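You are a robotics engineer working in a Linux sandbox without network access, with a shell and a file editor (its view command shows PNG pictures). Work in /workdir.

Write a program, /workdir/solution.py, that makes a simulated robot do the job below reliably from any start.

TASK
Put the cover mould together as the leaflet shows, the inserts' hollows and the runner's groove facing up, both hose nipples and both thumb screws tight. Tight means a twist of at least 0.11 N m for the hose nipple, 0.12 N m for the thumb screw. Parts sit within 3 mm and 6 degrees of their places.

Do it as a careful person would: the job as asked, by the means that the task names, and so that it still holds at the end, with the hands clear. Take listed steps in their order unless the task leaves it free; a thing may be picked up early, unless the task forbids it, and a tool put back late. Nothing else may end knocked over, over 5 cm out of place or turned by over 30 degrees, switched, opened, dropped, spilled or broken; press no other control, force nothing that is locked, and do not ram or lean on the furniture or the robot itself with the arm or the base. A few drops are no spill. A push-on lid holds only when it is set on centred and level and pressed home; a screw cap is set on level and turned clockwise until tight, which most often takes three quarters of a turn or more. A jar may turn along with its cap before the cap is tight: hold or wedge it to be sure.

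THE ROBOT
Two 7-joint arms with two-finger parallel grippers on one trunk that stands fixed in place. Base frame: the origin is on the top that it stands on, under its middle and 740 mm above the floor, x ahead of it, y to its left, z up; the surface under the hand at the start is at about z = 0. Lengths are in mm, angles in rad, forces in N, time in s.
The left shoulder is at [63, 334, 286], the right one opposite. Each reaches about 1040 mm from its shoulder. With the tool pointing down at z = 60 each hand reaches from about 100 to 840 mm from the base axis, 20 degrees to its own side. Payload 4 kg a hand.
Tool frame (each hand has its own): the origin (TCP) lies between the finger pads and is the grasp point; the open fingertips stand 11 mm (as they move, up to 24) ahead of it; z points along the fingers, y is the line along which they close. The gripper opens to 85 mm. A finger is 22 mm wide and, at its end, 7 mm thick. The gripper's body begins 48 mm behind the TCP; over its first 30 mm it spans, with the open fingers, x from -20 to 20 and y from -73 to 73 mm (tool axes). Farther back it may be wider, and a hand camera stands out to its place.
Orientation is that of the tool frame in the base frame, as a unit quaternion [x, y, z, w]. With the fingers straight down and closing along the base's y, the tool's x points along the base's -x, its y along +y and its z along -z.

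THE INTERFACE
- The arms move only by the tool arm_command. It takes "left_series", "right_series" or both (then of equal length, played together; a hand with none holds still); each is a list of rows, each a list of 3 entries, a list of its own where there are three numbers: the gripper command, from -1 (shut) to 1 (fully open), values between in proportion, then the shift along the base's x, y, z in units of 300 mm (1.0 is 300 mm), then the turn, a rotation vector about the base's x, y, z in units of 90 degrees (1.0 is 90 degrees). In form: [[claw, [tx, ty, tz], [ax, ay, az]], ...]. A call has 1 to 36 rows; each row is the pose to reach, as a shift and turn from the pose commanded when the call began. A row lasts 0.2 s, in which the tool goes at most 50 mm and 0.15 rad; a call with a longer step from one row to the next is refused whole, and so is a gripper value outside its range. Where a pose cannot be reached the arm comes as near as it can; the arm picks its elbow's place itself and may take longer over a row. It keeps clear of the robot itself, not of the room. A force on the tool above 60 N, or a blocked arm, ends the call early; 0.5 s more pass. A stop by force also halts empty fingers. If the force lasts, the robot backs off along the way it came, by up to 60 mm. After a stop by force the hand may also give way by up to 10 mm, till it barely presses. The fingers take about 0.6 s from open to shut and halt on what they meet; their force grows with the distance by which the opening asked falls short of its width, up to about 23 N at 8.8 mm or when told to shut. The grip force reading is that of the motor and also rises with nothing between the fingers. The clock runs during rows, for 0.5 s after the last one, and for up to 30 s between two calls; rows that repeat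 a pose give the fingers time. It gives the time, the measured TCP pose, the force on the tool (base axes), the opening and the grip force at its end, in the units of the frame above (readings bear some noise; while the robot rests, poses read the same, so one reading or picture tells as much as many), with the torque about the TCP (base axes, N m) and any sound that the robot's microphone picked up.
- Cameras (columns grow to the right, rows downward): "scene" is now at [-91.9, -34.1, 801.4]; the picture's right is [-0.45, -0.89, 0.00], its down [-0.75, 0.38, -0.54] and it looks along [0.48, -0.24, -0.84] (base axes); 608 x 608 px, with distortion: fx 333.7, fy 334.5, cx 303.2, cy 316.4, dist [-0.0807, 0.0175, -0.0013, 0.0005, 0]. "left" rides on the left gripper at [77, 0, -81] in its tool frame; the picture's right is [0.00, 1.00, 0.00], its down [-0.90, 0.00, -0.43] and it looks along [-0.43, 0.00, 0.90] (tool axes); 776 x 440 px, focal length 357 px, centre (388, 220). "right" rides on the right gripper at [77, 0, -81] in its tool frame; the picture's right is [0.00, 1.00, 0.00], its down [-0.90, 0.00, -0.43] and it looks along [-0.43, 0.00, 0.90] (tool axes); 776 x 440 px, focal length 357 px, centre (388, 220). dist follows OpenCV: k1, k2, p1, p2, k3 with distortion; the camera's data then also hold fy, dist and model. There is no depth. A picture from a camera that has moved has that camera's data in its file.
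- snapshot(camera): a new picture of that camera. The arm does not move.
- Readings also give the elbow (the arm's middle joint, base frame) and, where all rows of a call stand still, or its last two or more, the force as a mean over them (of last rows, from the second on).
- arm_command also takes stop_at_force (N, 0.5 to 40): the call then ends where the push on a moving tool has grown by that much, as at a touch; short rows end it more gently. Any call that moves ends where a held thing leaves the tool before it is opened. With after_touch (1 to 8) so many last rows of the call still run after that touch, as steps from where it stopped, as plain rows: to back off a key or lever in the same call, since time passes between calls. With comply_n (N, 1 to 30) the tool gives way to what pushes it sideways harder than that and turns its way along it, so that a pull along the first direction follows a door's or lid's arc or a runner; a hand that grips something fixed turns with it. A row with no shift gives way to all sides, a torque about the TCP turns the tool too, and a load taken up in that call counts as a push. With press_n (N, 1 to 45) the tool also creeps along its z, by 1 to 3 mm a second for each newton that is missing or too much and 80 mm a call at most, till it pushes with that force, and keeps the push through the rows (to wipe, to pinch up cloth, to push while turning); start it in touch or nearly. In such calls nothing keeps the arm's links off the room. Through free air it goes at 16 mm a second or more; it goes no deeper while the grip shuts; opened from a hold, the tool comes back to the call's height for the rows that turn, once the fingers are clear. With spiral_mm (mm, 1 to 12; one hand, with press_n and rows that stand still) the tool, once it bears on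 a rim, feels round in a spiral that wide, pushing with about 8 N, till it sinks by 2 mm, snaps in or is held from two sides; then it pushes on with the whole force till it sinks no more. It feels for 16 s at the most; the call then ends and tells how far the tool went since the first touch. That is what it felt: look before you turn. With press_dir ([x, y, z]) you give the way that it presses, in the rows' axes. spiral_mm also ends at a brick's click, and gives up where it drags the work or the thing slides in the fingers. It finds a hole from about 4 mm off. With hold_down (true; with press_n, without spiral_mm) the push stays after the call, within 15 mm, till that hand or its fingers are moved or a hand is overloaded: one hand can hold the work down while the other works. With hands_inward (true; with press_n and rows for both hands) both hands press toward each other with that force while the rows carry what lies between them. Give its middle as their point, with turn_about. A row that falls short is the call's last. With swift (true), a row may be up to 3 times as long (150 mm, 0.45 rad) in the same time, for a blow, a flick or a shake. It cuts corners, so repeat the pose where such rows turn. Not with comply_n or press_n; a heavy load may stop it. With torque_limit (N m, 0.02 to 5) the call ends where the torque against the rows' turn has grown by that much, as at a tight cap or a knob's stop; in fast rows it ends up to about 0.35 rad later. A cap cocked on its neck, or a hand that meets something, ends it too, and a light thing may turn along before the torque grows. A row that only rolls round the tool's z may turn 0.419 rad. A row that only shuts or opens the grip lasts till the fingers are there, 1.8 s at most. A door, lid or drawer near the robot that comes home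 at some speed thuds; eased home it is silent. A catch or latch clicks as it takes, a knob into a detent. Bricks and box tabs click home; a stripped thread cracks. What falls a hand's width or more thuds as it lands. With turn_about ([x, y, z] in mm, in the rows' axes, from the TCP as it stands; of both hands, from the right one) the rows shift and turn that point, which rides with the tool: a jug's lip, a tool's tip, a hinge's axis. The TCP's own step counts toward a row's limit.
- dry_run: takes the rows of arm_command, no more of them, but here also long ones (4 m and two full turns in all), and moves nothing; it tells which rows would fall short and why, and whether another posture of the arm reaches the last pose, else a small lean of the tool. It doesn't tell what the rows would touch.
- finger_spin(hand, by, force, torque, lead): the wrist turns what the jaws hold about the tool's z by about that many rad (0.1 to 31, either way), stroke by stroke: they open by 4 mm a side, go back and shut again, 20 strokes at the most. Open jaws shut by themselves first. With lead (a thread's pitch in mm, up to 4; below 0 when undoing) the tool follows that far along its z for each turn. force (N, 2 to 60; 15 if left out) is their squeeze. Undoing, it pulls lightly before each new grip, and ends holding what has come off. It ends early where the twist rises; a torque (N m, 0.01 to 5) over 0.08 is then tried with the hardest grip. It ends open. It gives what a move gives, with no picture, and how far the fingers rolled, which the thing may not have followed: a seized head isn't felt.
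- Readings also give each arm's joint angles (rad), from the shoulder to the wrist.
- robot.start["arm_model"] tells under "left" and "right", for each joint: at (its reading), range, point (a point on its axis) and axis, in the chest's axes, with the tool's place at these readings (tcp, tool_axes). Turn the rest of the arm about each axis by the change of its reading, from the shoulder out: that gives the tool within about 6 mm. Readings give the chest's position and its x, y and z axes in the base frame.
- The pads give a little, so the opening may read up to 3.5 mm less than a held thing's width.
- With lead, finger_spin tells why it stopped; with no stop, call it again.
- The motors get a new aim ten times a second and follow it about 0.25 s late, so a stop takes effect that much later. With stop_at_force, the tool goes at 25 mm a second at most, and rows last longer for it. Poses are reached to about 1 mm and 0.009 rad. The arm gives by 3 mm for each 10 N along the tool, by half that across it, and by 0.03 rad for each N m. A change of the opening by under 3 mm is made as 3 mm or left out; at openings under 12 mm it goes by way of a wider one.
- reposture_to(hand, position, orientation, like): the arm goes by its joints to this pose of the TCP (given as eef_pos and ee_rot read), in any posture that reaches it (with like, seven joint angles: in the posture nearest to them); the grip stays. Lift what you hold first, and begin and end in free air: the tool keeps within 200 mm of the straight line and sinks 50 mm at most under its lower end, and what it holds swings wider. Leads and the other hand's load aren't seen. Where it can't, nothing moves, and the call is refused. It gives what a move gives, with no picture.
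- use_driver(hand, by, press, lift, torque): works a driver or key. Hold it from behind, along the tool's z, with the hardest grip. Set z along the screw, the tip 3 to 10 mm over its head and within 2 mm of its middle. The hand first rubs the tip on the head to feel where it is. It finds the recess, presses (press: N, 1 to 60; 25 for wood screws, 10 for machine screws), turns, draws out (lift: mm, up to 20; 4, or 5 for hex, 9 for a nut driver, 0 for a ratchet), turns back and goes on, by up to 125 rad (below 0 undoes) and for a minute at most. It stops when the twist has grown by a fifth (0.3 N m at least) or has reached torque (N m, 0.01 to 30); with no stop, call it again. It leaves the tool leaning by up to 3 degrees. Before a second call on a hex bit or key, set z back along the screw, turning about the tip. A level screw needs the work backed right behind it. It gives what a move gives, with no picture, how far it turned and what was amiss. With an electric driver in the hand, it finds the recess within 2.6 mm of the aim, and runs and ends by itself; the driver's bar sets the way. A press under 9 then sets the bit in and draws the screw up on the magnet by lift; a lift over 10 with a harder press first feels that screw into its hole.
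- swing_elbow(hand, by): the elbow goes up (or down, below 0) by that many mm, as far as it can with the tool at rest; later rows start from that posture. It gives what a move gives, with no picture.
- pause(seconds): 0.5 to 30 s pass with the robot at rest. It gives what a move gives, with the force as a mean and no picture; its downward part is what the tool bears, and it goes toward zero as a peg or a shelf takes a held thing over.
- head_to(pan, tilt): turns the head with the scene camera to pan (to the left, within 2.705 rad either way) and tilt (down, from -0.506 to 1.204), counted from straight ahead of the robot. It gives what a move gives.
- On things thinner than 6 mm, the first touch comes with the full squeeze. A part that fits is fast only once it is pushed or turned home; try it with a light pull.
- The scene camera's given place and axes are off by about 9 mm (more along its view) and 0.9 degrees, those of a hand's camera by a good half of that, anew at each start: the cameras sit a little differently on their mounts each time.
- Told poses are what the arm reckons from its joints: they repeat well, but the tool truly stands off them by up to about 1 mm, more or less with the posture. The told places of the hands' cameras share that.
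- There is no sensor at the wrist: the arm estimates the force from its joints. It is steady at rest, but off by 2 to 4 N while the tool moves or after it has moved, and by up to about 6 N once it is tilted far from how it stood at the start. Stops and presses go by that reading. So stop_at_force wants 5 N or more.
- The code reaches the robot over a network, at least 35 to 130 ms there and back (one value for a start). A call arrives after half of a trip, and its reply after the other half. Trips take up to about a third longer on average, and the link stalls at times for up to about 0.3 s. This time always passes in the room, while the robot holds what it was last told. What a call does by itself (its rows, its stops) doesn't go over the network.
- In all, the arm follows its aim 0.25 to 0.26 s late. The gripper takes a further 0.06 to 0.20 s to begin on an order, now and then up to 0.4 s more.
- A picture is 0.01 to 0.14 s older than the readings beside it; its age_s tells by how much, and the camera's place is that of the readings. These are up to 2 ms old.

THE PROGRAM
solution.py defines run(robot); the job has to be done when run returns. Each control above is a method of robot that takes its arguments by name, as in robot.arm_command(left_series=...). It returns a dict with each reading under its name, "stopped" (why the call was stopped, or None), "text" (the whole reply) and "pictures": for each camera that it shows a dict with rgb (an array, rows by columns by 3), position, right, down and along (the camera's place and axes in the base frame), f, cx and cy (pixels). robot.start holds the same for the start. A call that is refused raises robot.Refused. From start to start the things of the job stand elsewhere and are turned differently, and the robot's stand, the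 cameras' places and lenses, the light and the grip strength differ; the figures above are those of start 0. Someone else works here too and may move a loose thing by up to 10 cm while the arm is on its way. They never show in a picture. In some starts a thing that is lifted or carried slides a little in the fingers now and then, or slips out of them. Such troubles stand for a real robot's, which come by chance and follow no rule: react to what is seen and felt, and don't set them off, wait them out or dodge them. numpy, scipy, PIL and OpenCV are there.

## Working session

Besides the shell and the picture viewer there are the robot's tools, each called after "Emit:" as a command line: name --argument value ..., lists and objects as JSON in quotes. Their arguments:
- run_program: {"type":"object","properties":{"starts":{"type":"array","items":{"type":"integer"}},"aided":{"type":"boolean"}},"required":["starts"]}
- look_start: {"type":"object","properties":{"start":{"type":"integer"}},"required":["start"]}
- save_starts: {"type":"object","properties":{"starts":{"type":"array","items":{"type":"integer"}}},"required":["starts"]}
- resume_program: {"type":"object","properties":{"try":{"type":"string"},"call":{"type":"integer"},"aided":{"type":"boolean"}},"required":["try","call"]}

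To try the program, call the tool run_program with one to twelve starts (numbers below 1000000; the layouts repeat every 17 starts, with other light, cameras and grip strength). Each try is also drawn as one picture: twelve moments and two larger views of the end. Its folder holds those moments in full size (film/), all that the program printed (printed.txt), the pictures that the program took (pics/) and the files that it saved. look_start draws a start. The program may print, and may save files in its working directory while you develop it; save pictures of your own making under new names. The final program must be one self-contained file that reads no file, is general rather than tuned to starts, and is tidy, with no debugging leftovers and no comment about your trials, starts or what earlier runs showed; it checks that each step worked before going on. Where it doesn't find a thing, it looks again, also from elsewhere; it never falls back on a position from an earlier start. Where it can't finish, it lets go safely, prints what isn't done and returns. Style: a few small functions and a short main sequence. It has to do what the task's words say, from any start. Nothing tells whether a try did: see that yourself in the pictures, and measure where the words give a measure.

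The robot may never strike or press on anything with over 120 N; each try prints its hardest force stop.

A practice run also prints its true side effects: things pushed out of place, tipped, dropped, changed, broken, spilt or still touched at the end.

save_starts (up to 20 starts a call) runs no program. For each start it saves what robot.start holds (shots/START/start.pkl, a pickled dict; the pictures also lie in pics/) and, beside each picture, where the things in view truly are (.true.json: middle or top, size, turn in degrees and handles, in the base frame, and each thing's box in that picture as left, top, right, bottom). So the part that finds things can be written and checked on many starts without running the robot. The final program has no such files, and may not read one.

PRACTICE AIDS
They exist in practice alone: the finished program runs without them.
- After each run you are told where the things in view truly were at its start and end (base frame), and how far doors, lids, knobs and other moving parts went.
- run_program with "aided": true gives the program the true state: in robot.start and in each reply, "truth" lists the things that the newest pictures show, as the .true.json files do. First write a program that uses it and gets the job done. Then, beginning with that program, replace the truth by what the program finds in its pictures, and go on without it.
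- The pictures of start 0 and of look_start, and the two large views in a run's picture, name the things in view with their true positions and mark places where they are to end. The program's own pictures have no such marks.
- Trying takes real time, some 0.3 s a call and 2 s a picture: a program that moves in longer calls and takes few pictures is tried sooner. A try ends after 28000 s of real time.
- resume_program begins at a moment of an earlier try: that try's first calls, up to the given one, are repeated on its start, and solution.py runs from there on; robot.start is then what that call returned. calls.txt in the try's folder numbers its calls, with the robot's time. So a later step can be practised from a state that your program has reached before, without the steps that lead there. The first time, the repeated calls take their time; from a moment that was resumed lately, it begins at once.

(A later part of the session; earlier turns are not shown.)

View /workdir/view/m.png

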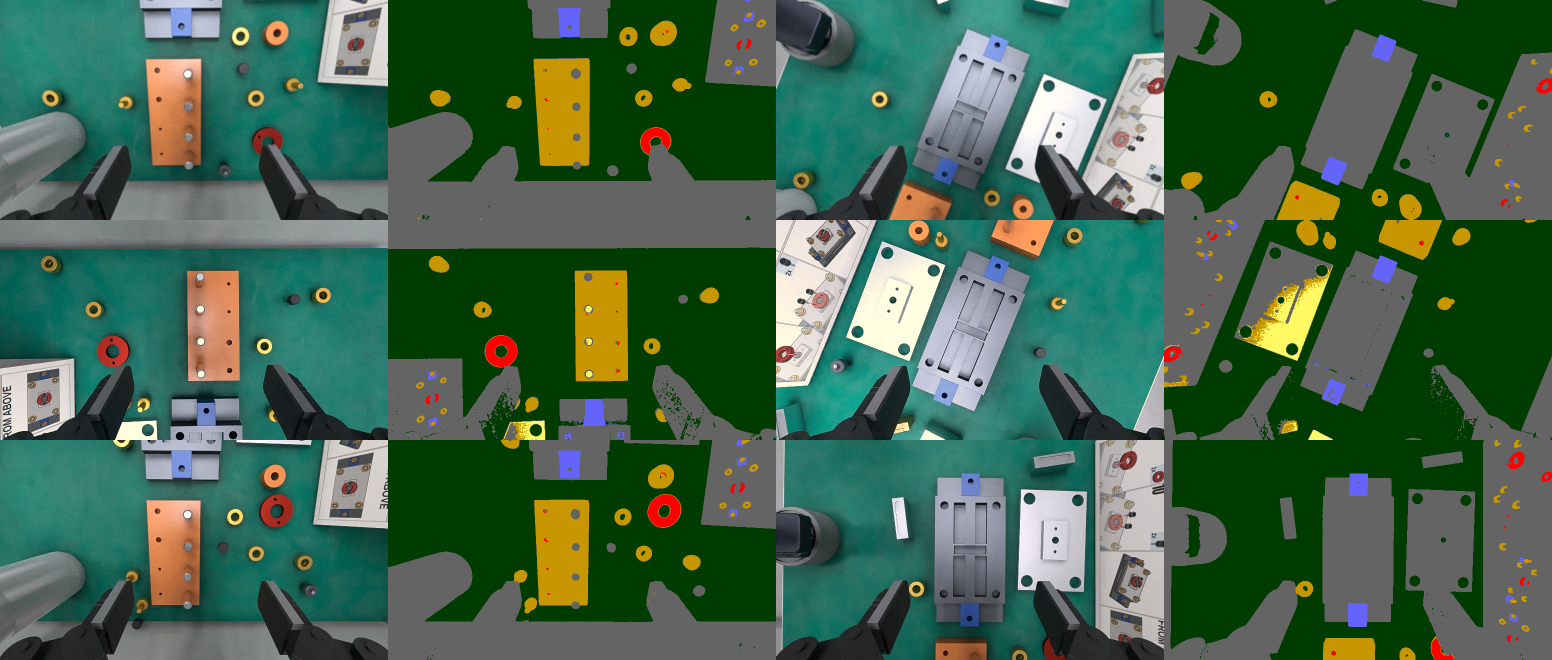

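```bash
cd /workdir; ls; ls dev dev/src; wc -l dev/src/*.py dev/*.py; cat dev/src/a_shapes.py
```

```text
dev
pics
runs
shots
solution.py
start0
view
dev:
ba.py
ba2.py
ba3.py
fake.py
k1.py
k2.py
k3.py
lib0.py
mont.py
shots.pkl
src
t1.py
u.py

dev/src:
a_shapes.py
b_view.py
b_view0.py
c_arm.py
  252 dev/src/a_shapes.py
  167 dev/src/b_view.py
   50 dev/src/b_view0.py
  230 dev/src/c_arm.py
   70 dev/ba.py
   18 dev/ba2.py
   33 dev/ba3.py
   24 dev/fake.py
   21 dev/k1.py
   18 dev/k2.py
   26 dev/k3.py
   59 dev/lib0.py
   19 dev/mont.py
   28 dev/t1.py
   24 dev/u.py
 1039 total
"""Puts the cover mould together: runner bar, inserts, hose nipples, pillars,
top plate, guide bushes, sprue bush, locating ring and thumb screws.

Every part is found in the hand cameras' pictures by fitting its known shape to
their edges. Lengths are in mm, angles in rad, poses are 4 x 4 matrices.
"""
from dataclasses import dataclass
from itertools import product

import cv2
import numpy as np
from numpy.linalg import inv, norm
from scipy.ndimage import gaussian_filter1d
from scipy.spatial.transform import Rotation

PI = np.pi
SIDES = (-1, 1)


class Trouble(Exception):
    """A step did not work."""


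# ---------------------------------------------------------------- poses

def pose(xyz=(0, 0, 0), yaw=0.0, pitch=0.0, roll=0.0):
    T = np.eye(4)
    T[:3, :3] = turn((0, 0, yaw)) @ turn((0, pitch, 0)) @ turn((roll, 0, 0))
    T[:3, 3] = xyz
    return T


def turn(vector):
    return cv2.Rodrigues(np.array(vector, float))[0]


def placed(T, points):
    return np.asarray(points, float) @ T[:3, :3].T + T[:3, 3]


def step_between(a, b):
    """Shift and rotation vector, in the base's axes, that take a to b."""
    spin = Rotation.from_matrix(b[:3, :3] @ a[:3, :3].T).as_rotvec()
    return np.concatenate([b[:3, 3] - a[:3, 3], spin])


def stepped(T, step):
    T = T.copy()
    T[:3, 3] += step[:3]
    if len(step) > 3:
        T[:3, :3] = turn(step[3:]) @ T[:3, :3]
    return T


def raised(T, by):
    return stepped(T, (0, 0, by))


def line(a, b, stride=40.0):
    """Poses from a (left out) to b, close enough to each other to be rows."""
    step = step_between(a, b)
    n = int(max(norm(step[:3]) / stride, norm(step[3:]) / 0.13)) + 1
    return [stepped(a, step * (i + 1) / n) for i in range(n)]


def heading(T):
    return np.arctan2(T[1, 0], T[0, 0])


def apart(a, b):
    """Distance between two poses, seen from above."""
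    return norm(a[:2, 3] - b[:2, 3])


# ---------------------------------------------------------------- shapes

def block(a, b, z0, z1, x=0.0, y=0.0):
    """A solid: middle, half sizes, radius of its upright edges."""
    return (x, y, (z0 + z1) / 2, a, b, (z1 - z0) / 2, 0.0)


def drum(r, z0, z1):
    return block(r, r, z0, z1)[:6] + (r,)


def circle(r, z, x=0.0, y=0.0):
    """An edge: rows of a point and its tangent."""
    a = np.linspace(0, 2 * PI, int(12 + 2.5 * r), endpoint=False)
    c, s, o = np.cos(a), np.sin(a), 0 * a
    return np.c_[x + r * c, y + r * s, z + o, -s, c, o]


def segment(a, b):
    a, b = np.array(a, float), np.array(b, float)
    length = norm(b - a)
    along = np.linspace(1.5, length - 1.5, int(2 + length ** 0.7))[:, None]
    tangent = (b - a) / length
    return np.c_[a + along * tangent, 0 * along + tangent]


def oblong(a, b, z, x=0.0, y=0.0):
    ends = [(x - a, y - b, z), (x + a, y - b, z), (x + a, y + b, z), (x - a, y + b, z)]
    return np.vstack([segment(ends[i - 1], ends[i]) for i in range(4)])


def rims(solid):
    """The edges of a solid."""
    x, y, z, a, b, h, r = solid
    if r:
        return [circle(r, z + h * s) for s in SIDES]
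    posts = [segment((x + a * i, y + b * j, z - h), (x + a * i, y + b * j, z + h))
             for i, j in product(SIDES, SIDES)]
    return [oblong(a, b, z + h * s, x, y) for s in SIDES] + posts


class Shape:
    """A kind of thing: its solids, its edges, its colour and the ways in which it can rest."""

    def __init__(self, name, solids, marks=(), colour=None, rests=(), edges=None):
        self.name, self.solids, self.colour = name, solids, colour
        self.hull = np.vstack([rim for s in solids for rim in rims(s)])
        self.edges = np.vstack([*(edges or [self.hull]), *marks])
        self.height = self.hull[:, 2].max()
        self.middle = np.array([0, 0, self.height / 2])
        self.radius = norm(self.hull[:, :3] - self.middle, axis=1).max()
        self.rests = [self.resting(*angles) for angles in [(0, 0), *rests]]
        self.round = all(s[6] for s in solids) and np.allclose(
            (self.edges[:, :2] * self.edges[:, 3:5]).sum(1), 0)

    def resting(self, pitch, roll):
        T = pose(pitch=pitch, roll=roll) @ pose(-self.middle)
        return raised(T, -placed(T, self.hull[:, :3])[:, 2].min())

    def balls(self, radius=7.0):
        points = self.hull[::len(self.hull) // 40 + 1, :3]
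        return np.c_[points, np.full(len(points), radius)]


@dataclass(eq=False)
class Thing:
    shape: Shape
    T: np.ndarray
    score: float = 0.0

    @property
    def middle(self):
        return placed(self.T, self.shape.middle)

    @property
    def upright(self):
        return self.T[2, 2] > 0.97

    def outline(self, eye):
        """Points and tangents of its edges, with the flanks of its drums as seen from eye."""
        edges = [self.shape.edges]
        ex, ey, _ = placed(inv(self.T), eye)
        for (_, _, z, _, _, h, r), s in product(self.shape.solids, SIDES):
            if 0 < r < np.hypot(ex, ey):
                a = np.arctan2(ey, ex) + s * np.arccos(r / np.hypot(ex, ey))
                x, y = r * np.cos(a), r * np.sin(a)
                edges.append(segment((x, y, z - h), (x, y, z + h)))
        edges = np.vstack(edges)
        return placed(self.T, edges[:, :3]), edges[:, 3:] @ self.T[:3, :3].T


class Solids:
    """The solids of some things, for asking about distances and lines of sight."""

    def __init__(self, things):
        rows = [(inv(t.T), s) for t in things for s in t.shape.solids]
        frames, self.sizes = (np.array(part) for part in zip(*rows))
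        self.axes = frames[:, :3, :3]
        self.origins = frames[:, :3, 3] - self.sizes[:, :3]

    def local(self, points):
        return self.axes @ points.reshape(-1, 3).T + self.origins[:, :, None]

    def gap(self, points):
        x, y, z = (np.abs(self.local(points)) - self.sizes[:, 3:6, None]).swapaxes(0, 1)
        radius = self.sizes[:, 6:]
        flat = corner_gap(x + radius, y + radius) - radius
        return corner_gap(flat, z).min(0).reshape(points.shape[:-1])

    def hide(self, points, eye):
        start = self.local(eye)
        ray = self.local(points) - start + 1e-9
        half = self.sizes[:, 3:6, None] - 0.15
        middle, spread = -start / ray, half / np.abs(ray)
        enter, leave = (middle - spread).max(1), (middle + spread).min(1)
        a, b = (ray[:, :2] ** 2).sum(1), (ray[:, :2] * start[:, :2]).sum(1)
        radius = np.where(self.sizes[:, 6:] > 0, half[:, 0], 1e5)
        root = np.sqrt(np.maximum(b * b - a * ((start[:, :2] ** 2).sum(1) - radius ** 2), 0))
        enter, leave = np.maximum(enter, (-b - root) / a), np.minimum(leave, (root - b) / a)
        return (np.minimum(leave, 1) > np.maximum(enter, 0)).any(0)


def corner_gap(a, b):
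    return np.where(np.minimum(a, b) > 0, np.sqrt(a * a + b * b), np.maximum(a, b))


CORNERS = [(46 * i, 78 * j) for i, j in product(SIDES, SIDES)]
POCKETS = [(19 * i, 47 * j) for i, j in product(SIDES, SIDES)]
PORTS = [(0, 121 * j) for j in SIDES]
TAPS = [(0, 21 * j) for j in SIDES]
ON_SIDE, ON_END, INVERTED = (PI / 2, 0), (0, PI / 2), (PI, 0)

BASE = Shape(
    "mould base", [block(62.5, 95, 0, 30), block(62.5, 135, 0, 12), block(16, 135, 0, 30)],
    edges=[oblong(62.5, 95, 30), oblong(28.5, 7.5, 30)]
    + [oblong(10.5, 36.5, 30, *p) for p in POCKETS] + [circle(7.35, 30, *p) for p in CORNERS]
    + [circle(5, 30, *p) for p in PORTS] + [oblong(16, 20, 30, 0, 115 * j) for j in SIDES])
RUNNER = Shape(
    "runner bar", [block(28, 7, 0, 30)], [oblong(20, 1.5, 30)],
    "warm", [ON_SIDE, ON_END, INVERTED])
INSERT = Shape(
    "cavity insert", [block(10, 36, 0, 30)],
    [segment((6 * s, -27, 30), (6 * s, 27, 30)) for s in SIDES]
    + [end[s * end[:, 1] > 25] for s in SIDES for end in [circle(6, 30, 0, 25 * s)]],
    "grey", [ON_SIDE, ON_END, INVERTED])
NIPPLE = Shape(
    "hose nipple", [drum(4.7, 0, 8), drum(10.6, 8, 19), drum(4.6, 19, 40)], [],
    "warm", [ON_SIDE, (1.88, 0)])
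PILLAR = Shape(
    "guide pillar", [drum(7, 2.5, 57.5), drum(5, 0, 60)], [], "grey", [ON_SIDE])
PLATE = Shape(
    "top plate", [block(62.5, 95, 0, 8), block(21.7, 35.8, 8, 20)], colour="grey",
    edges=[oblong(62.5, 95, 8), oblong(21.7, 35.8, 20), circle(6.3, 20)]
    + [circle(11.3, 8, *p) for p in CORNERS] + [circle(2.75, 20, *p) for p in TAPS])
BUSH = Shape(
    "guide bush", [drum(10.9, 0, 8), drum(13.8, 8, 18)], [circle(7.6, z) for z in (0, 18)],
    "warm", [ON_SIDE, INVERTED])
SPRUE = Shape(
    "sprue bush", [drum(6, 0, 20), drum(12, 20, 28.3), drum(10.6, 28.3, 30)], [circle(6, 30)],
    "grey", [ON_SIDE, (1.28, 0), INVERTED])
RING = Shape(
    "locating ring", [drum(28.7, 0, 10)],
    [circle(12.5, 10)] + [circle(2.75, 10, *p) for p in TAPS], "red")
SCREW = Shape(
    "thumb screw", [drum(2.5, 0, 18), drum(8.9, 18, 29.7)], [], "grey", [ON_SIDE, INVERTED])
RACK = Shape("rack", [block(47, 100, 0, 20)], colour="warm", edges=[oblong(47, 100, 20)])
STAND = Shape("stand", [drum(18, 0, 24)], [circle(6.5, 24)], "warm")
LEAFLET = Shape("leaflet", [block(155, 210, -100, 0, x=155)])
LEAFLET_SLOPE = 1.05
WALL = Shape("wall", [block(500, 3000, -100, 2000, x=500)])
TABLE = Shape("table", [block(3000, 3000, -500, 0)])
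MAST = Shape("mast", [drum(52, 0, 900)])
ARM_FOOT = Shape("arm's foot", [drum(48, 0, 200), drum(70, 200, 340)])


def fingertip(opening):
    """How far the fingertips stand ahead of the TCP."""
    return np.sqrt(57.1 ** 2 - (opening / 2 - 5) ** 2) - 32.8
```

```bash
cd /workdir; cat dev/src/b_view.py dev/src/c_arm.py
```

```text
# ---------------------------------------------------------------- pictures

MOUNT = pose((77, 0, -81.3), pitch=-0.4456) @ pose(yaw=PI / 2)
FINGER = Shape("finger", [block(12.5, 5, -40, 1, y=4), block(16, 17, -75, -22, y=18)])
X, Y, Z, ROLL, PITCH, YAW = range(6)


class Camera:
    """What has been learnt about a hand camera: how it sits on its mount, and its colour cast."""

    def __init__(self):
        self.fix, self.calibrated, self.greys = np.eye(4), False, []

    def balanced(self, rgb):
        """The picture with the walls, the leaflet and the steel parts made grey."""
        sample = rgb[:280:4, ::4].reshape(-1, 3) + 1.0
        ratios = sample / sample[:, 1:2]
        self.greys.append(ratios[(np.abs(np.log(ratios)).max(1) < 0.4) & (sample.max(1) < 250)])
        return (rgb / np.median(np.vstack(self.greys[:4]), axis=0)).astype(np.float32)


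class View:
    """One picture of a hand camera."""

    def __init__(self, picture, tcp, opening, camera):
        self.camera, self.f = camera, picture["f"]
        self.centre = np.array([picture["cx"], picture["cy"]])
        self.tool = pose(tcp)
        axes = np.transpose([picture[k] for k in ("right", "down", "along")])
        self.tool[:3, :3] = axes @ MOUNT[:3, :3].T
        self.fingers = [
            Thing(FINGER, self.tool @ pose(yaw=a) @ pose((0, opening / 2, fingertip(opening))))
            for a in (0, PI)]
        self.rgb = camera.balanced(picture["rgb"])
        self.size = np.array(self.rgb.shape[1::-1])
        smooth = cv2.GaussianBlur(self.rgb, (0, 0), 0.8)
        gx, gy = (cv2.Sobel(smooth, -1, i, 1 - i, scale=1 / 8) for i in (1, 0))
        energy = (gx * gx + gy * gy).sum(2)
        self.grain = max(np.sqrt(np.median(energy)), 0.8)
        doubled = np.dstack([(gx * gx - gy * gy).sum(2), 2 * (gx * gy).sum(2)])
        self.slant = doubled / (energy + (4 * self.grain) ** 2)[..., None]
        r, g, b = cv2.split(smooth + 4)
        burnt = picture["rgb"].min(2) > 200
        mat = (g > 1.28 * r) & (b > 0.62 * g) & (b < 1.25 * g) & ~burnt
        red, warm = (r > 1.9 * g), (r > 1.2 * b) & (g > 1.1 * b)
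        self.colours = {"mat": mat, "red": red, "warm": warm & ~red, "blue": b > 1.3 * g,
                        "grey": ~(mat | red | warm) | burnt}

    @property
    def T(self):
        return self.tool @ MOUNT @ self.camera.fix

    @property
    def eye(self):
        return self.T[:3, 3]

    def project(self, points):
        local = (points - self.eye) @ self.T[:3, :3]
        return self.centre + self.f * local[..., :2] / np.maximum(local[..., 2:], 1)

    def ground(self, pixels, z):
        """Where the pixels' rays meet the level z."""
        rays = np.c_[np.atleast_2d(pixels - self.centre) / self.f, np.ones(np.size(pixels) // 2)]
        rays = rays @ self.T[:3, :3].T
        return self.eye + rays * (z - self.eye[2]) / np.minimum(rays[:, 2:], -0.01)

    def shows(self, points, things):
        framed = (np.abs(self.project(points) - self.size / 2) < self.size / 2 - 4).all(1)
        return framed & ~Solids(things + self.fingers).hide(points, self.eye)

    def edges_of(self, thing, others):
        """Visible edge points of a thing, with their pixels and their normals in the picture."""
        points, tangents = thing.outline(self.eye)
        seen = self.shows(points, others + [thing])
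        points, pixels = points[seen], self.project(points[seen])
        along = self.project(points + 0.1 * tangents[seen]) - pixels
        return points, pixels, along[:, ::-1] * (1, -1) / (norm(along, axis=1)[:, None] + 1e-9)

    def offsets(self, pixels, normals, reach):
        """How far along each normal the picture has an edge; nan where it has none."""
        s = np.arange(-reach - 1.5, reach + 1.6, 0.5)
        across = pixels[:, None] + s[:, None] * normals[:, None]
        sideways = normals[:, None, ::-1] * (0.8, -0.8)
        profile = sum(sampled(self.rgb, across + k * sideways) for k in (-1, 0, 1)) / 3
        slope = 2 * norm(gaussian_filter1d(profile, 1.2, axis=1, order=1, mode="nearest"), axis=2)
        left, mid, right = slope[:, 2:-4], slope[:, 3:-3], slope[:, 4:-2]
        peak = (mid >= left) & (mid > right) & (mid > 3.5 * self.grain)
        place = s[3:-3] + 0.25 * (left - right) / np.minimum(left + right - 2 * mid, -1e-6)
        best = (peak * np.sqrt(mid) / (1 + (s[3:-3] / reach) ** 2)).argmax(1)[:, None]
        return np.take_along_axis(np.where(peak, place, np.nan), best, 1)[:, 0]

    def leverage(self, points, normals):
        """Pixels along the normals for each mm that the points shift."""
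        local = (points - self.eye) @ self.T[:3, :3]
        depthwise = -(normals * local[:, :2]).sum(1) / local[:, 2]
        return (np.c_[normals, depthwise] * self.f / local[:, 2:]) @ self.T[:3, :3].T

    def covered(self, things, grow):
        """The pixels on which some things show."""
        mask = np.zeros(self.size[::-1], np.uint8)
        for thing in things:
            for solid in thing.shape.solids:
                pixels = self.project(placed(thing.T, np.vstack(rims(solid))[:, :3]))
                cv2.fillConvexPoly(mask, cv2.convexHull(pixels.clip(-9e3, 9e3).astype(np.int32)), 1)
        return cv2.dilate(mask, np.ones((grow, grow))) > 0


def sampled(image, pixels):
    return cv2.remap(image, pixels.astype(np.float32), None, cv2.INTER_LINEAR)


def robust_step(jacobian, offsets, scale, stiffness):
    step = np.zeros(len(stiffness))
    for _ in range(4):
        weights = 1 / (1 + ((offsets - jacobian @ step) / scale) ** 2) ** 2
        weighted = jacobian.T * weights
        step = np.linalg.solve(weighted @ jacobian + np.diag(stiffness), weighted @ offsets)
    return step


def fit(thing, views, others, free=(X, Y, YAW), reaches=(4, 3, 2, 1.5), camera=None):
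    """The thing moved onto the edges in the views, scored by the share of its edges that are met.

    With a camera, that camera's place on its mount is fitted too.
    """
    thing = Thing(thing.shape, thing.T)
    stiffness = np.full(12, 1e14)
    for k in [*free, *(range(6, 12) if camera else ())]:
        stiffness[k] = 0.5 if k % 6 < 3 else 300
    for reach in reaches:
        rows, middle = [], thing.middle
        for view in views:
            points, pixels, normals = view.edges_of(thing, others)
            if len(points) > 12:
                pull, axes = view.leverage(points, normals), view.T[:3, :3]
                rows.append(np.c_[
                    pull, np.cross(points - middle, pull), -pull @ axes,
                    np.cross(pull, points - view.eye) @ axes, view.offsets(pixels, normals, reach)])
        if not rows:
            return Thing(thing.shape, thing.T)
        rows = np.vstack(rows)
        met = rows[~np.isnan(rows[:, 12])]
        step = robust_step(met[:, :12], met[:, 12], reach / 2, stiffness)
        thing.T = pose(middle) @ stepped(pose(), step[:6]) @ pose(-middle) @ thing.T
        if camera:
            camera.fix = camera.fix @ stepped(pose(), step[6:])
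        near = np.abs(met[:, 12] - met[:, :12] @ step) < 0.45 + 0.2 * norm(met[:, :3], axis=1)
        thing.score = near.sum() / len(rows)
    return thing


def slid(thing, views, others, span):
    """The thing shifted by up to span to where the views' edges run most like its own."""
    grid = np.linspace(-span, span, int(span / 1.5) * 2 + 1)
    shifts = np.array(list(product(grid, grid, [0])))
    total, count = np.zeros(len(shifts)), 20
    for view in views:
        _, pixels, normals = (a[::2] for a in view.edges_of(thing, others))
        if len(pixels):
            moves = view.project(thing.middle + shifts) - view.project(thing.middle)
            nx, ny = normals.T
            found = sampled(view.slant, pixels + moves[:, None]).reshape(len(shifts), -1)
            total += found @ np.c_[nx * nx - ny * ny, 2 * nx * ny].ravel()
            count += len(pixels)
    return Thing(thing.shape, stepped(thing.T, shifts[total.argmax()]), total.max() / count)


# ---------------------------------------------------------------- arms

def hand_balls(opening):
    """The gripper and its camera as balls (x, y, z, radius) in the tool frame."""
    tip, half = fingertip(opening), opening / 2
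    balls = [(0, 0, -70, 24), (82, 0, -92, 32), (50, 25, -155, 30), (50, -25, -155, 30)]
    balls += [(0, 0, z, 44) for z in (-115, -150, -190, -230)]
    for s in SIDES:
        balls += [(x, s * (half + 3.5), tip - 3.5, 3.5) for x in (-8, 0, 8)]
        balls += [(x, s * (half + 5), tip - z, 5.5) for x in (-6, 6) for z in (12, 22, 32)]
        balls += [(0, s * (half + 15), tip - 50, 18), (0, s * (half / 2 + 34), -58, 21)]
    return np.array(balls)


def placed_balls(T, balls):
    return np.c_[placed(T, balls[:, :3]), balls[:, 3]]


class Links:
    """One arm's kinematics, from the model that the robot gives."""

    def __init__(self, model, chest):
        self.rest, self.limits = np.array(model["at"]), np.array(model["range"])
        self.points = np.array(model["point"]) + chest
        self.axes = np.array(model["axis"]) / norm(model["axis"], axis=1)[:, None]
        self.tool = pose(np.add(model["tcp"], chest))
        self.tool[:3, :3] = Rotation.from_matrix(np.transpose(model["tool_axes"])).as_matrix()
        T, points, axes = self.forward(np.zeros(7))
        self.shoulder = np.r_[points[0, :2], points[1, 2]]
        self.lengths = np.diff([*points[1::2, 2], T[2, 3]])
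        self.signs, self.stretched = np.sign(axes.sum(1)), T[:3, :3]

    def forward(self, q):
        T, points, axes = np.eye(4), [], []
        for point, axis, angle in zip(self.points, self.axes, q - self.rest):
            points.append(T[:3, :3] @ point + T[:3, 3])
            axes.append(T[:3, :3] @ axis)
            T[:3, :3] = T[:3, :3] @ turn(axis * angle)
            T[:3, 3] = points[-1] - T[:3, :3] @ point
        return T @ self.tool, np.array(points), np.array(axes)

    def posture(self, T, swivel):
        """Joint angles for a pose with the third joint at swivel, or None."""
        upper, fore, hand = self.lengths
        x, y, z = T[:3, 3] - hand * T[:3, 2] - self.shoulder
        bend = (x * x + y * y + z * z - upper ** 2 - fore ** 2) / (2 * upper * fore)
        out = fore * np.sqrt(max(1 - bend ** 2, 0))
        side = out * np.sin(swivel) / np.hypot(x, y)
        if abs(bend) > 0.96 or abs(side) > 0.95:
            return None
        q = [np.arctan2(y, x) - np.arcsin(side),
             np.arctan2(np.hypot(x, y) * np.sqrt(1 - side ** 2), z)
             - np.arctan2(out * np.cos(swivel), upper + fore * bend), swivel, np.arccos(bend)]
        R = (pose(yaw=q[0], pitch=q[1]) @ pose(yaw=q[2], pitch=q[3]))[:3, :3].T
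        R = R @ T[:3, :3] @ self.stretched.T
        q.append(np.arctan(R[1, 2] / R[0, 2]))
        R = turn((0, 0, -q[4])) @ R
        q += [np.arctan2(R[0, 2], R[2, 2]), np.arctan2(R[1, 0], R[1, 1])]
        q = np.array(q) * self.signs
        return q if self.allows(q, 1.5) else None

    def allows(self, q, spare=1.0):
        margin = spare * np.array([0.2, 0.1, 1.0, 0.03, 0.2, 0.08, 0.2])
        return np.all((q > self.limits[:, 0] + margin) & (q < self.limits[:, 1] - margin))

    def follow(self, q, poses):
        """The joint angles with which the arm follows rows, or None if it can't."""
        path = []
        for goal in poses:
            for _ in range(3):
                T, points, axes = self.forward(q)
                jacobian = np.r_[np.cross(axes, T[:3, 3] - points).T, axes.T]
                error = step_between(T, goal)
                change = jacobian.T @ np.linalg.solve(jacobian @ jacobian.T, error)
                q = q + change
                if norm(change) < 0.02:
                    break
            if norm(change) > 0.02 or not self.allows(q):
                return None
            path.append(q)
        return path

    def balls(self, q, hand):
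        """The whole arm as balls, with those of its hand."""
        T, points, _ = self.forward(q)
        shoulder, elbow, wrist = points[1::2]
        share = np.array([[0.4], [0.6], [0.8], [1.0]])
        middles = np.r_[shoulder + share * (elbow - shoulder), elbow + share * (wrist - elbow)]
        return np.r_[np.c_[middles, (52, 52, 58, 68, 50, 48, 50, 54)], placed_balls(T, hand)]


class Room:
    """What one arm has to keep clear of."""

    def __init__(self, things, other_arm):
        self.solids, self.other = Solids(things), other_arm.balls()

    def spare(self, balls):
        """The least clearance of the balls beyond a margin that grows with their size."""
        gaps = self.solids.gap(balls[:, :3])
        others = norm(balls[:, None, :3] - self.other[:, :3], axis=2) - self.other[:, 3] - 20
        return (np.minimum(gaps, others.min(1)) - 1.15 * balls[:, 3]).min()


SWIVELS = (0, -0.4, 0.4, -0.8, 0.8, -1.2, 1.2)


class Arm:
    def __init__(self, robot, name):
        self.robot, self.name = robot, name
        self.links = Links(robot.start["arm_model"][name], robot.start["chest position"])
        self.opening, self.held = 85.0, None
        self.camera = Camera()
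        self.read(robot.start)
        self.aim = self.T

    def read(self, reply):
        self.T = pose(reply[self.name + "_eef_pos"])
        self.T[:3, :3] = Rotation.from_quat(reply[self.name + "_ee_rot"]).as_matrix()
        self.q = np.array(reply[self.name + "_joint angles"])
        self.width = reply[self.name + "_gripper_width"]
        self.force = np.array(reply[self.name + "_wrist_force"])
        self.torque = np.array(reply[self.name + "_torque"])

    def call(self, control, goal, **arguments):
        """Runs a control that should end at goal, and keeps track of the commanded pose."""
        try:
            reply = getattr(self.robot, control)(**arguments)
        except self.robot.Refused as refusal:
            raise Trouble(f"{control} was refused: {refusal}")
        self.read(reply)
        miss = step_between(goal, self.T)
        arrived = not reply["stopped"] and norm(miss[:3]) < 1.5 and norm(miss[3:]) < 0.015
        self.aim = stepped(goal, 0.25 * miss) if arrived else self.T
        return reply

    def series(self, poses):
        steps = [step_between(self.aim, T) for T in poses]
        claw = self.opening / 42.5 - 1
        rows = [[claw, (s[:3] / 300).tolist(), (s[3:] * 2 / PI).tolist()] for s in steps]
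        return {self.name + "_series": rows}

    def rows(self, poses, **options):
        return self.call("arm_command", poses[-1], **self.series(poses), **options)

    def glide(self, poses):
        """Moves through free air."""
        for i in range(0, len(poses), 36):
            self.check(self.rows(poses[i:i + 36]), poses[:i + 36][-1])

    def reposture(self, T, q):
        self.check(self.call(
            "reposture_to", T, hand=self.name, position=T[:3, 3].tolist(), like=q.tolist(),
            orientation=Rotation.from_matrix(T[:3, :3]).as_quat().tolist()), T)

    def check(self, reply, goal):
        miss = step_between(goal, self.T)
        if reply["stopped"] or norm(miss[:3]) > 5 or norm(miss[3:]) > 0.05:
            raise Trouble(reply["stopped"] or f"the {self.name} hand fell short")

    def hand(self):
        balls = hand_balls(self.width)
        if self.held:
            balls = np.r_[balls, placed_balls(self.held.T, self.held.shape.balls())]
        return balls

    def balls(self):
        return self.links.balls(self.q, self.hand())

    def reach(self, room, poses, hand):
        """The first swivel with which all poses are clear, its clearance and last posture."""
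        if min(room.spare(placed_balls(T, hand)) for T in poses) > 0:
            for swivel in SWIVELS:
                postures = [self.links.posture(T, swivel) for T in poses]
                if all(q is not None for q in postures):
                    spare = min(room.spare(self.links.balls(q, hand)) for q in postures)
                    if spare > 0:
                        return swivel, spare, postures[-1]
        return None

    def travel(self, room, goal, onward=None):
        """Goes up, across and down to goal, in a posture that also reaches onward."""
        links, hand = self.links, self.hand()
        least = min(room.spare(self.balls()), room.spare(placed_balls(goal, hand)), 2) - 2

        def clear(path, balls=hand):
            return path and room.spare(np.vstack([links.balls(q, balls) for q in path])) > least

        def arrives(q, poses):
            path = links.follow(q, poses)
            return clear(path) and (onward is None or clear(
                links.follow(path[-1], line(goal, onward)), hand[:0]))

        ways = []
        for lift, swivel in product((0, 20, 45, 90, 180, 280), SWIVELS):
            level = max(self.aim[2, 3], goal[2, 3]) + lift
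            top, over = (raised(T, level - T[2, 3]) for T in (self.aim, goal))
            rise, fall, q = line(self.aim, top), line(over, goal), links.posture(over, swivel)
            if q is None or not arrives(q, [over] + fall):
                continue
            risen = links.follow(self.q, rise)
            if not clear(risen):
                continue
            joints = list(np.linspace(risen[-1], q, int(np.abs(q - risen[-1]).max() / 0.1) + 2))
            poses = rise + self.across(top, joints, over) + fall
            if arrives(self.q, poses) and abs(links.follow(self.q, poses)[-1][2] - q[2]) < 0.9:
                return self.glide(poses + [goal])
            if clear(joints):
                ways.append((rise, over, q, fall))
            if ways and lift > ways[0][1][2, 3] - max(self.aim[2, 3], goal[2, 3]) + 1:
                break
        if not ways:
            raise Trouble(f"the {self.name} arm has no clear way")
        rise, over, q, fall = ways[0]
        self.glide(rise)
        self.reposture(over, q)
        self.glide(fall + [goal])

    def across(self, top, joints, over):
        """Level rows along the track that the tool takes when the joints turn evenly."""
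        track = [self.links.forward(q)[0] for q in np.linspace(joints[0], joints[-1], 4 * len(joints))]
        poses, last = [top], top
        for T in track[1:-1] + [over]:
            T = raised(T, top[2, 3] - T[2, 3])
            if len(line(poses[-1], T)) > 1:
                poses += line(poses[-1], last)
            last = T
        return poses[1:] + line(poses[-1], over)
```

```bash
cd /workdir; cat dev/src/b_view0.py dev/fake.py dev/u.py dev/t1.py
```

```text
CAMERA = pose((77, 0, -81.3), pitch=-0.4456) @ pose(yaw=PI / 2)
class View:
    def __init__(self, arm):
        p = arm.robot.snapshot(camera=arm.name)["pictures"][arm.name]
        self.p = dict(p, tp=arm.T[:3, 3].copy(), w=arm.width, hand=arm.name, q=arm.q)
        del self.p['rgb']; self.p['png']=cv2.imencode('.png',p['rgb'])[1]
def viewpoints(target, distance):
    for yaw, pitch in product(np.arange(16) * PI / 8, (0.44, 0.22, 0.66, 0, -0.25, -0.5)):
        T = pose(yaw=yaw, pitch=PI + pitch)
        yield abs(pitch - 0.44), stepped(T, target - placed(T @ CAMERA, (0, 0, distance)))
def look(arms, things, target, distance):
    solids=Solids(things)
    options=[]
    for arm in arms:
        for cost, T in viewpoints(target, distance):
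            q = arm.links.posture(T, 0)
            if q is not None and solids.gap(np.linspace(target, (T@CAMERA)[:3,3], 10)[2:]).min()>0:
                options.append((cost + 0.15*np.abs(q-arm.q).max() + (0.2 if arm.name=='left' else 0), arm, T))
    for cost, arm, T in sorted(options, key=lambda o:o[0]):
        room=Room(things,[a for a in arms if a is not arm][0])
        if arm.reach(room,[T],arm.hand()):
            try:
                arm.travel(room,T)
            except Trouble as e:
                continue
            return View(arm)
    print('no view of',target)
import pickle,time
class Spy:
    def __init__(s,r): s.r=r; s.start=r.start; s.Refused=r.Refused; s.t=0
    def __getattr__(s,n):
        def f(**k):
            r=getattr(s.r,n)(**k)
            if 't' in r and r['stopped']: print('  ',n,round(r['t']-s.t,1),r['stopped'],[l for l in r['text'].split('\n') if not l.startswith(('t:','left_','right_','chest','head'))]); s.t=r['t']
            return r
        return f
def run(robot):
    pil=[t['centre'] for t in robot.start['truth'] if t['name']=='guide pillar'][0]
    robot=Spy(robot)
    B=pose((pil[0]-10,pil[1]+193,0))
    L,R=arms=[Arm(robot,'left'),Arm(robot,'right')]
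    things=[Thing(TABLE,pose()),Thing(MAST,pose()),Thing(BASE,B),Thing(LEAFLET,B@pose((236,0,0),pitch=-LEAFLET_SLOPE)),Thing(WALL,B@pose((0,-425,0),yaw=-PI/2)),Thing(WALL,B@pose((440,0,0)))]+[Thing(ARM_FOOT,pose((*a.links.shoulder[:2],0))) for a in arms]
    V=[]
    L.travel(Room(things,R),pose((360,400,330),yaw=-1,pitch=PI)); print(L.q)
    V.append(look(arms,things,np.array([300,-200,0]),520))
    for x,y in [(-170,-260),(20,-260),(200,-260),(150,0),(0,0),(-170,0),(-170,260),(20,260),(200,260)]:
        v=look(arms,things,placed(B,(x,y,10)),330)
        if v: V.append(v)
    pickle.dump([v.p for v in V],open('shots.pkl','wb'))
"""kinematic stand-in for the robot, for planner checks"""
import pickle, json, numpy as np
from scipy.spatial.transform import Rotation as Rot
class Fake:
    class Refused(Exception): pass
    def __init__(s,n,S):
        s.S=S; s.start=pickle.load(open(f'/workdir/shots/{n}/start.pkl','rb')); s.start['truth']=json.load(open(f'/workdir/shots/{n}/pics/000_scene.true.json'))['things']
        s.st=dict(s.start); s.L={h:S.Links(s.start['arm_model'][h],s.start['chest position']) for h in('left','right')}; s.q={h:np.array(s.start[h+'_joint angles']) for h in s.L}
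        for h in s.L: s.upd(h)
        s.start.update(s.st); s.nrep=0
    def upd(s,h):
        T=s.L[h].forward(s.q[h])[0]; s.st.update({h+'_eef_pos':T[:3,3],h+'_ee_rot':Rot.from_matrix(T[:3,:3]).as_quat(),h+'_joint angles':s.q[h].round(3),'text':'t:'}); return dict(s.st)
    def arm_command(s,left_series=None,right_series=None,**k):
        h='left' if left_series else 'right'; rows=left_series or right_series; assert len(rows)<=36
        d=np.diff([[0]*6]+[list(np.array(r[1])*300)+list(np.array(r[2])*np.pi/2) for r in rows],axis=0)
        T=s.L[h].forward(s.q[h])[0]; P=[s.S.stepped(T,np.r_[np.array(r[1])*300,np.array(r[2])*np.pi/2]) for r in rows]
        for a,b in zip([T]+P,P):
            d=s.S.step_between(a,b); assert np.linalg.norm(d[:3])<=50 and np.linalg.norm(d[3:])<=.15,d
        al=s.L[h].allows; s.L[h].allows=lambda q:al(q,0)
        s.q[h]=s.L[h].follow(s.q[h],P+P[-1:])[-1]; s.L[h].allows=al; s.st['t']+=.2*len(rows)+.5; s.st[h+'_gripper_width']=(rows[-1][0]+1)*42.5; return s.upd(h)
    def reposture_to(s,hand,position,orientation,like):
        T=s.S.pose(position); T[:3,:3]=Rot.from_quat(orientation).as_matrix(); q=s.L[hand].follow(np.array(like),[T,T])[-1]
        s.st['t']+=.5+abs(q-s.q[hand]).max()/.37; s.q[hand]=q; s.nrep+=1; return s.upd(hand)
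    def snapshot(s,camera): return dict(pictures=s.start['pictures'])
import pickle, numpy as np, cv2
from PIL import Image, ImageDraw
def load(run): return pickle.load(open(f'/workdir/runs/{run}/shots.pkl','rb'))
def grid(ims,out='/workdir/view/m.png',cols=2,labels=None):
    ims=[Image.fromarray(np.ascontiguousarray(i)) if isinstance(i,np.ndarray) else i for i in ims]
    w=max(i.width for i in ims);h=max(i.height for i in ims)
    W=Image.new('RGB',(w*min(cols,len(ims)),h*((len(ims)+cols-1)//cols)))
    for i,im in enumerate(ims):
        W.paste(im,(w*(i%cols),h*(i//cols)))
        if labels: ImageDraw.Draw(W).text((w*(i%cols)+3,h*(i//cols)+3),str(labels[i]),fill=(255,0,255))
    W.save(out)
def proj(p,X):
    d=np.asarray(X,float)-p['position']; z=d@p['along']
    return np.stack([p['cx']+p['f']*(d@p['right'])/z,p['cy']+p['f']*(d@p['down'])/z],-1)
def back(p,u,v,z):
    d=p['along']+(u-p['cx'])/p['f']*p['right']+(v-p['cy'])/p['f']*p['down']
    return p['position']+d*(z-p['position'][2])/d[2]
def zoom(img,u,v,r,s):
    M=np.array([[s,0,(r-u)*s+(s-1)/2],[0,s,(r-v)*s+(s-1)/2]],float)
    return cv2.warpAffine(img,M,(int(2*r*s),int(2*r*s)),flags=cv2.INTER_CUBIC)
def loadp(run):
    S=load(run)
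    for p in S: p['rgb']=cv2.imdecode(p['png'],1)
    return S
import sys,time,json
from u import *
np.set_printoptions(precision=2,suppress=True,linewidth=150)
exec(open('src/a_shapes.py').read()+open('src/b_view.py').read())
def views(run):
    cams={'left':Camera(),'right':Camera()}
    return [View(p,p['tp'],p['w'],cams[p['hand']]) for p in (loadp(run) if not run.startswith(('003','004')) else load(run))],cams
def truth(s): return json.load(open(f'../shots/{s%17}/pics/000_scene.true.json'))['things']
def show(v,things,box=None,s=1,others=None):
    im=v.rgb.clip(0,255).astype('u1')
    if box is not None: im=zoom(im,*box,s)
    for t in things:
        u=v.edges_of(t,[o for o in (others or things) if o is not t])[1]
        if box is not None: u=(u-box[:2]+box[2])*s+(s-1)/2
        for a in u: cv2.circle(im,tuple(int(round(k*16)) for k in a),8,(255,0,255),-1,cv2.LINE_AA,4)
    return im
def baseof(s):
    pil=[t['centre'] for t in truth(s) if t['name']=='guide pillar'][0]; return Thing(BASE,pose((pil[0]-10,pil[1]+193,0)))
if __name__=='__main__':
  ims=[]
  for s in (0,1,2,3,4,5,8,9,16):
    V,c=views(f'005_start{s}'); b=baseof(s); t=time.time()
    b2=fit(b,[v for v in V if v.camera is c['right']],[],reaches=(10,8,6,4,3,2,2,1.5),camera=c['right'])
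    print(s,b2.T[:3,3]-b.T[:3,3],round(b2.score,2),step_between(pose(),c['right'].fix)*[1,1,1,1e3,1e3,1e3],round(time.time()-t,1),np.array([v.grain for v in V[:3]]),[np.median(g,0)[::2] for g in c['right'].greys[:4]])
    if s in(2,4,9):
      for v in (V[2],V[5]):
        m=sum(v.colours[k][...,None]*np.array(col) for k,col in dict(mat=(0,60,0),red=(255,0,0),warm=(200,150,0),blue=(0,0,150),grey=(100,100,100)).items()).clip(0,255).astype('u1'); ims.append(cv2.resize(np.hstack([show(v,[]),m]),None,fx=.5,fy=.5,interpolation=cv2.INTER_AREA))
  grid(ims)
```

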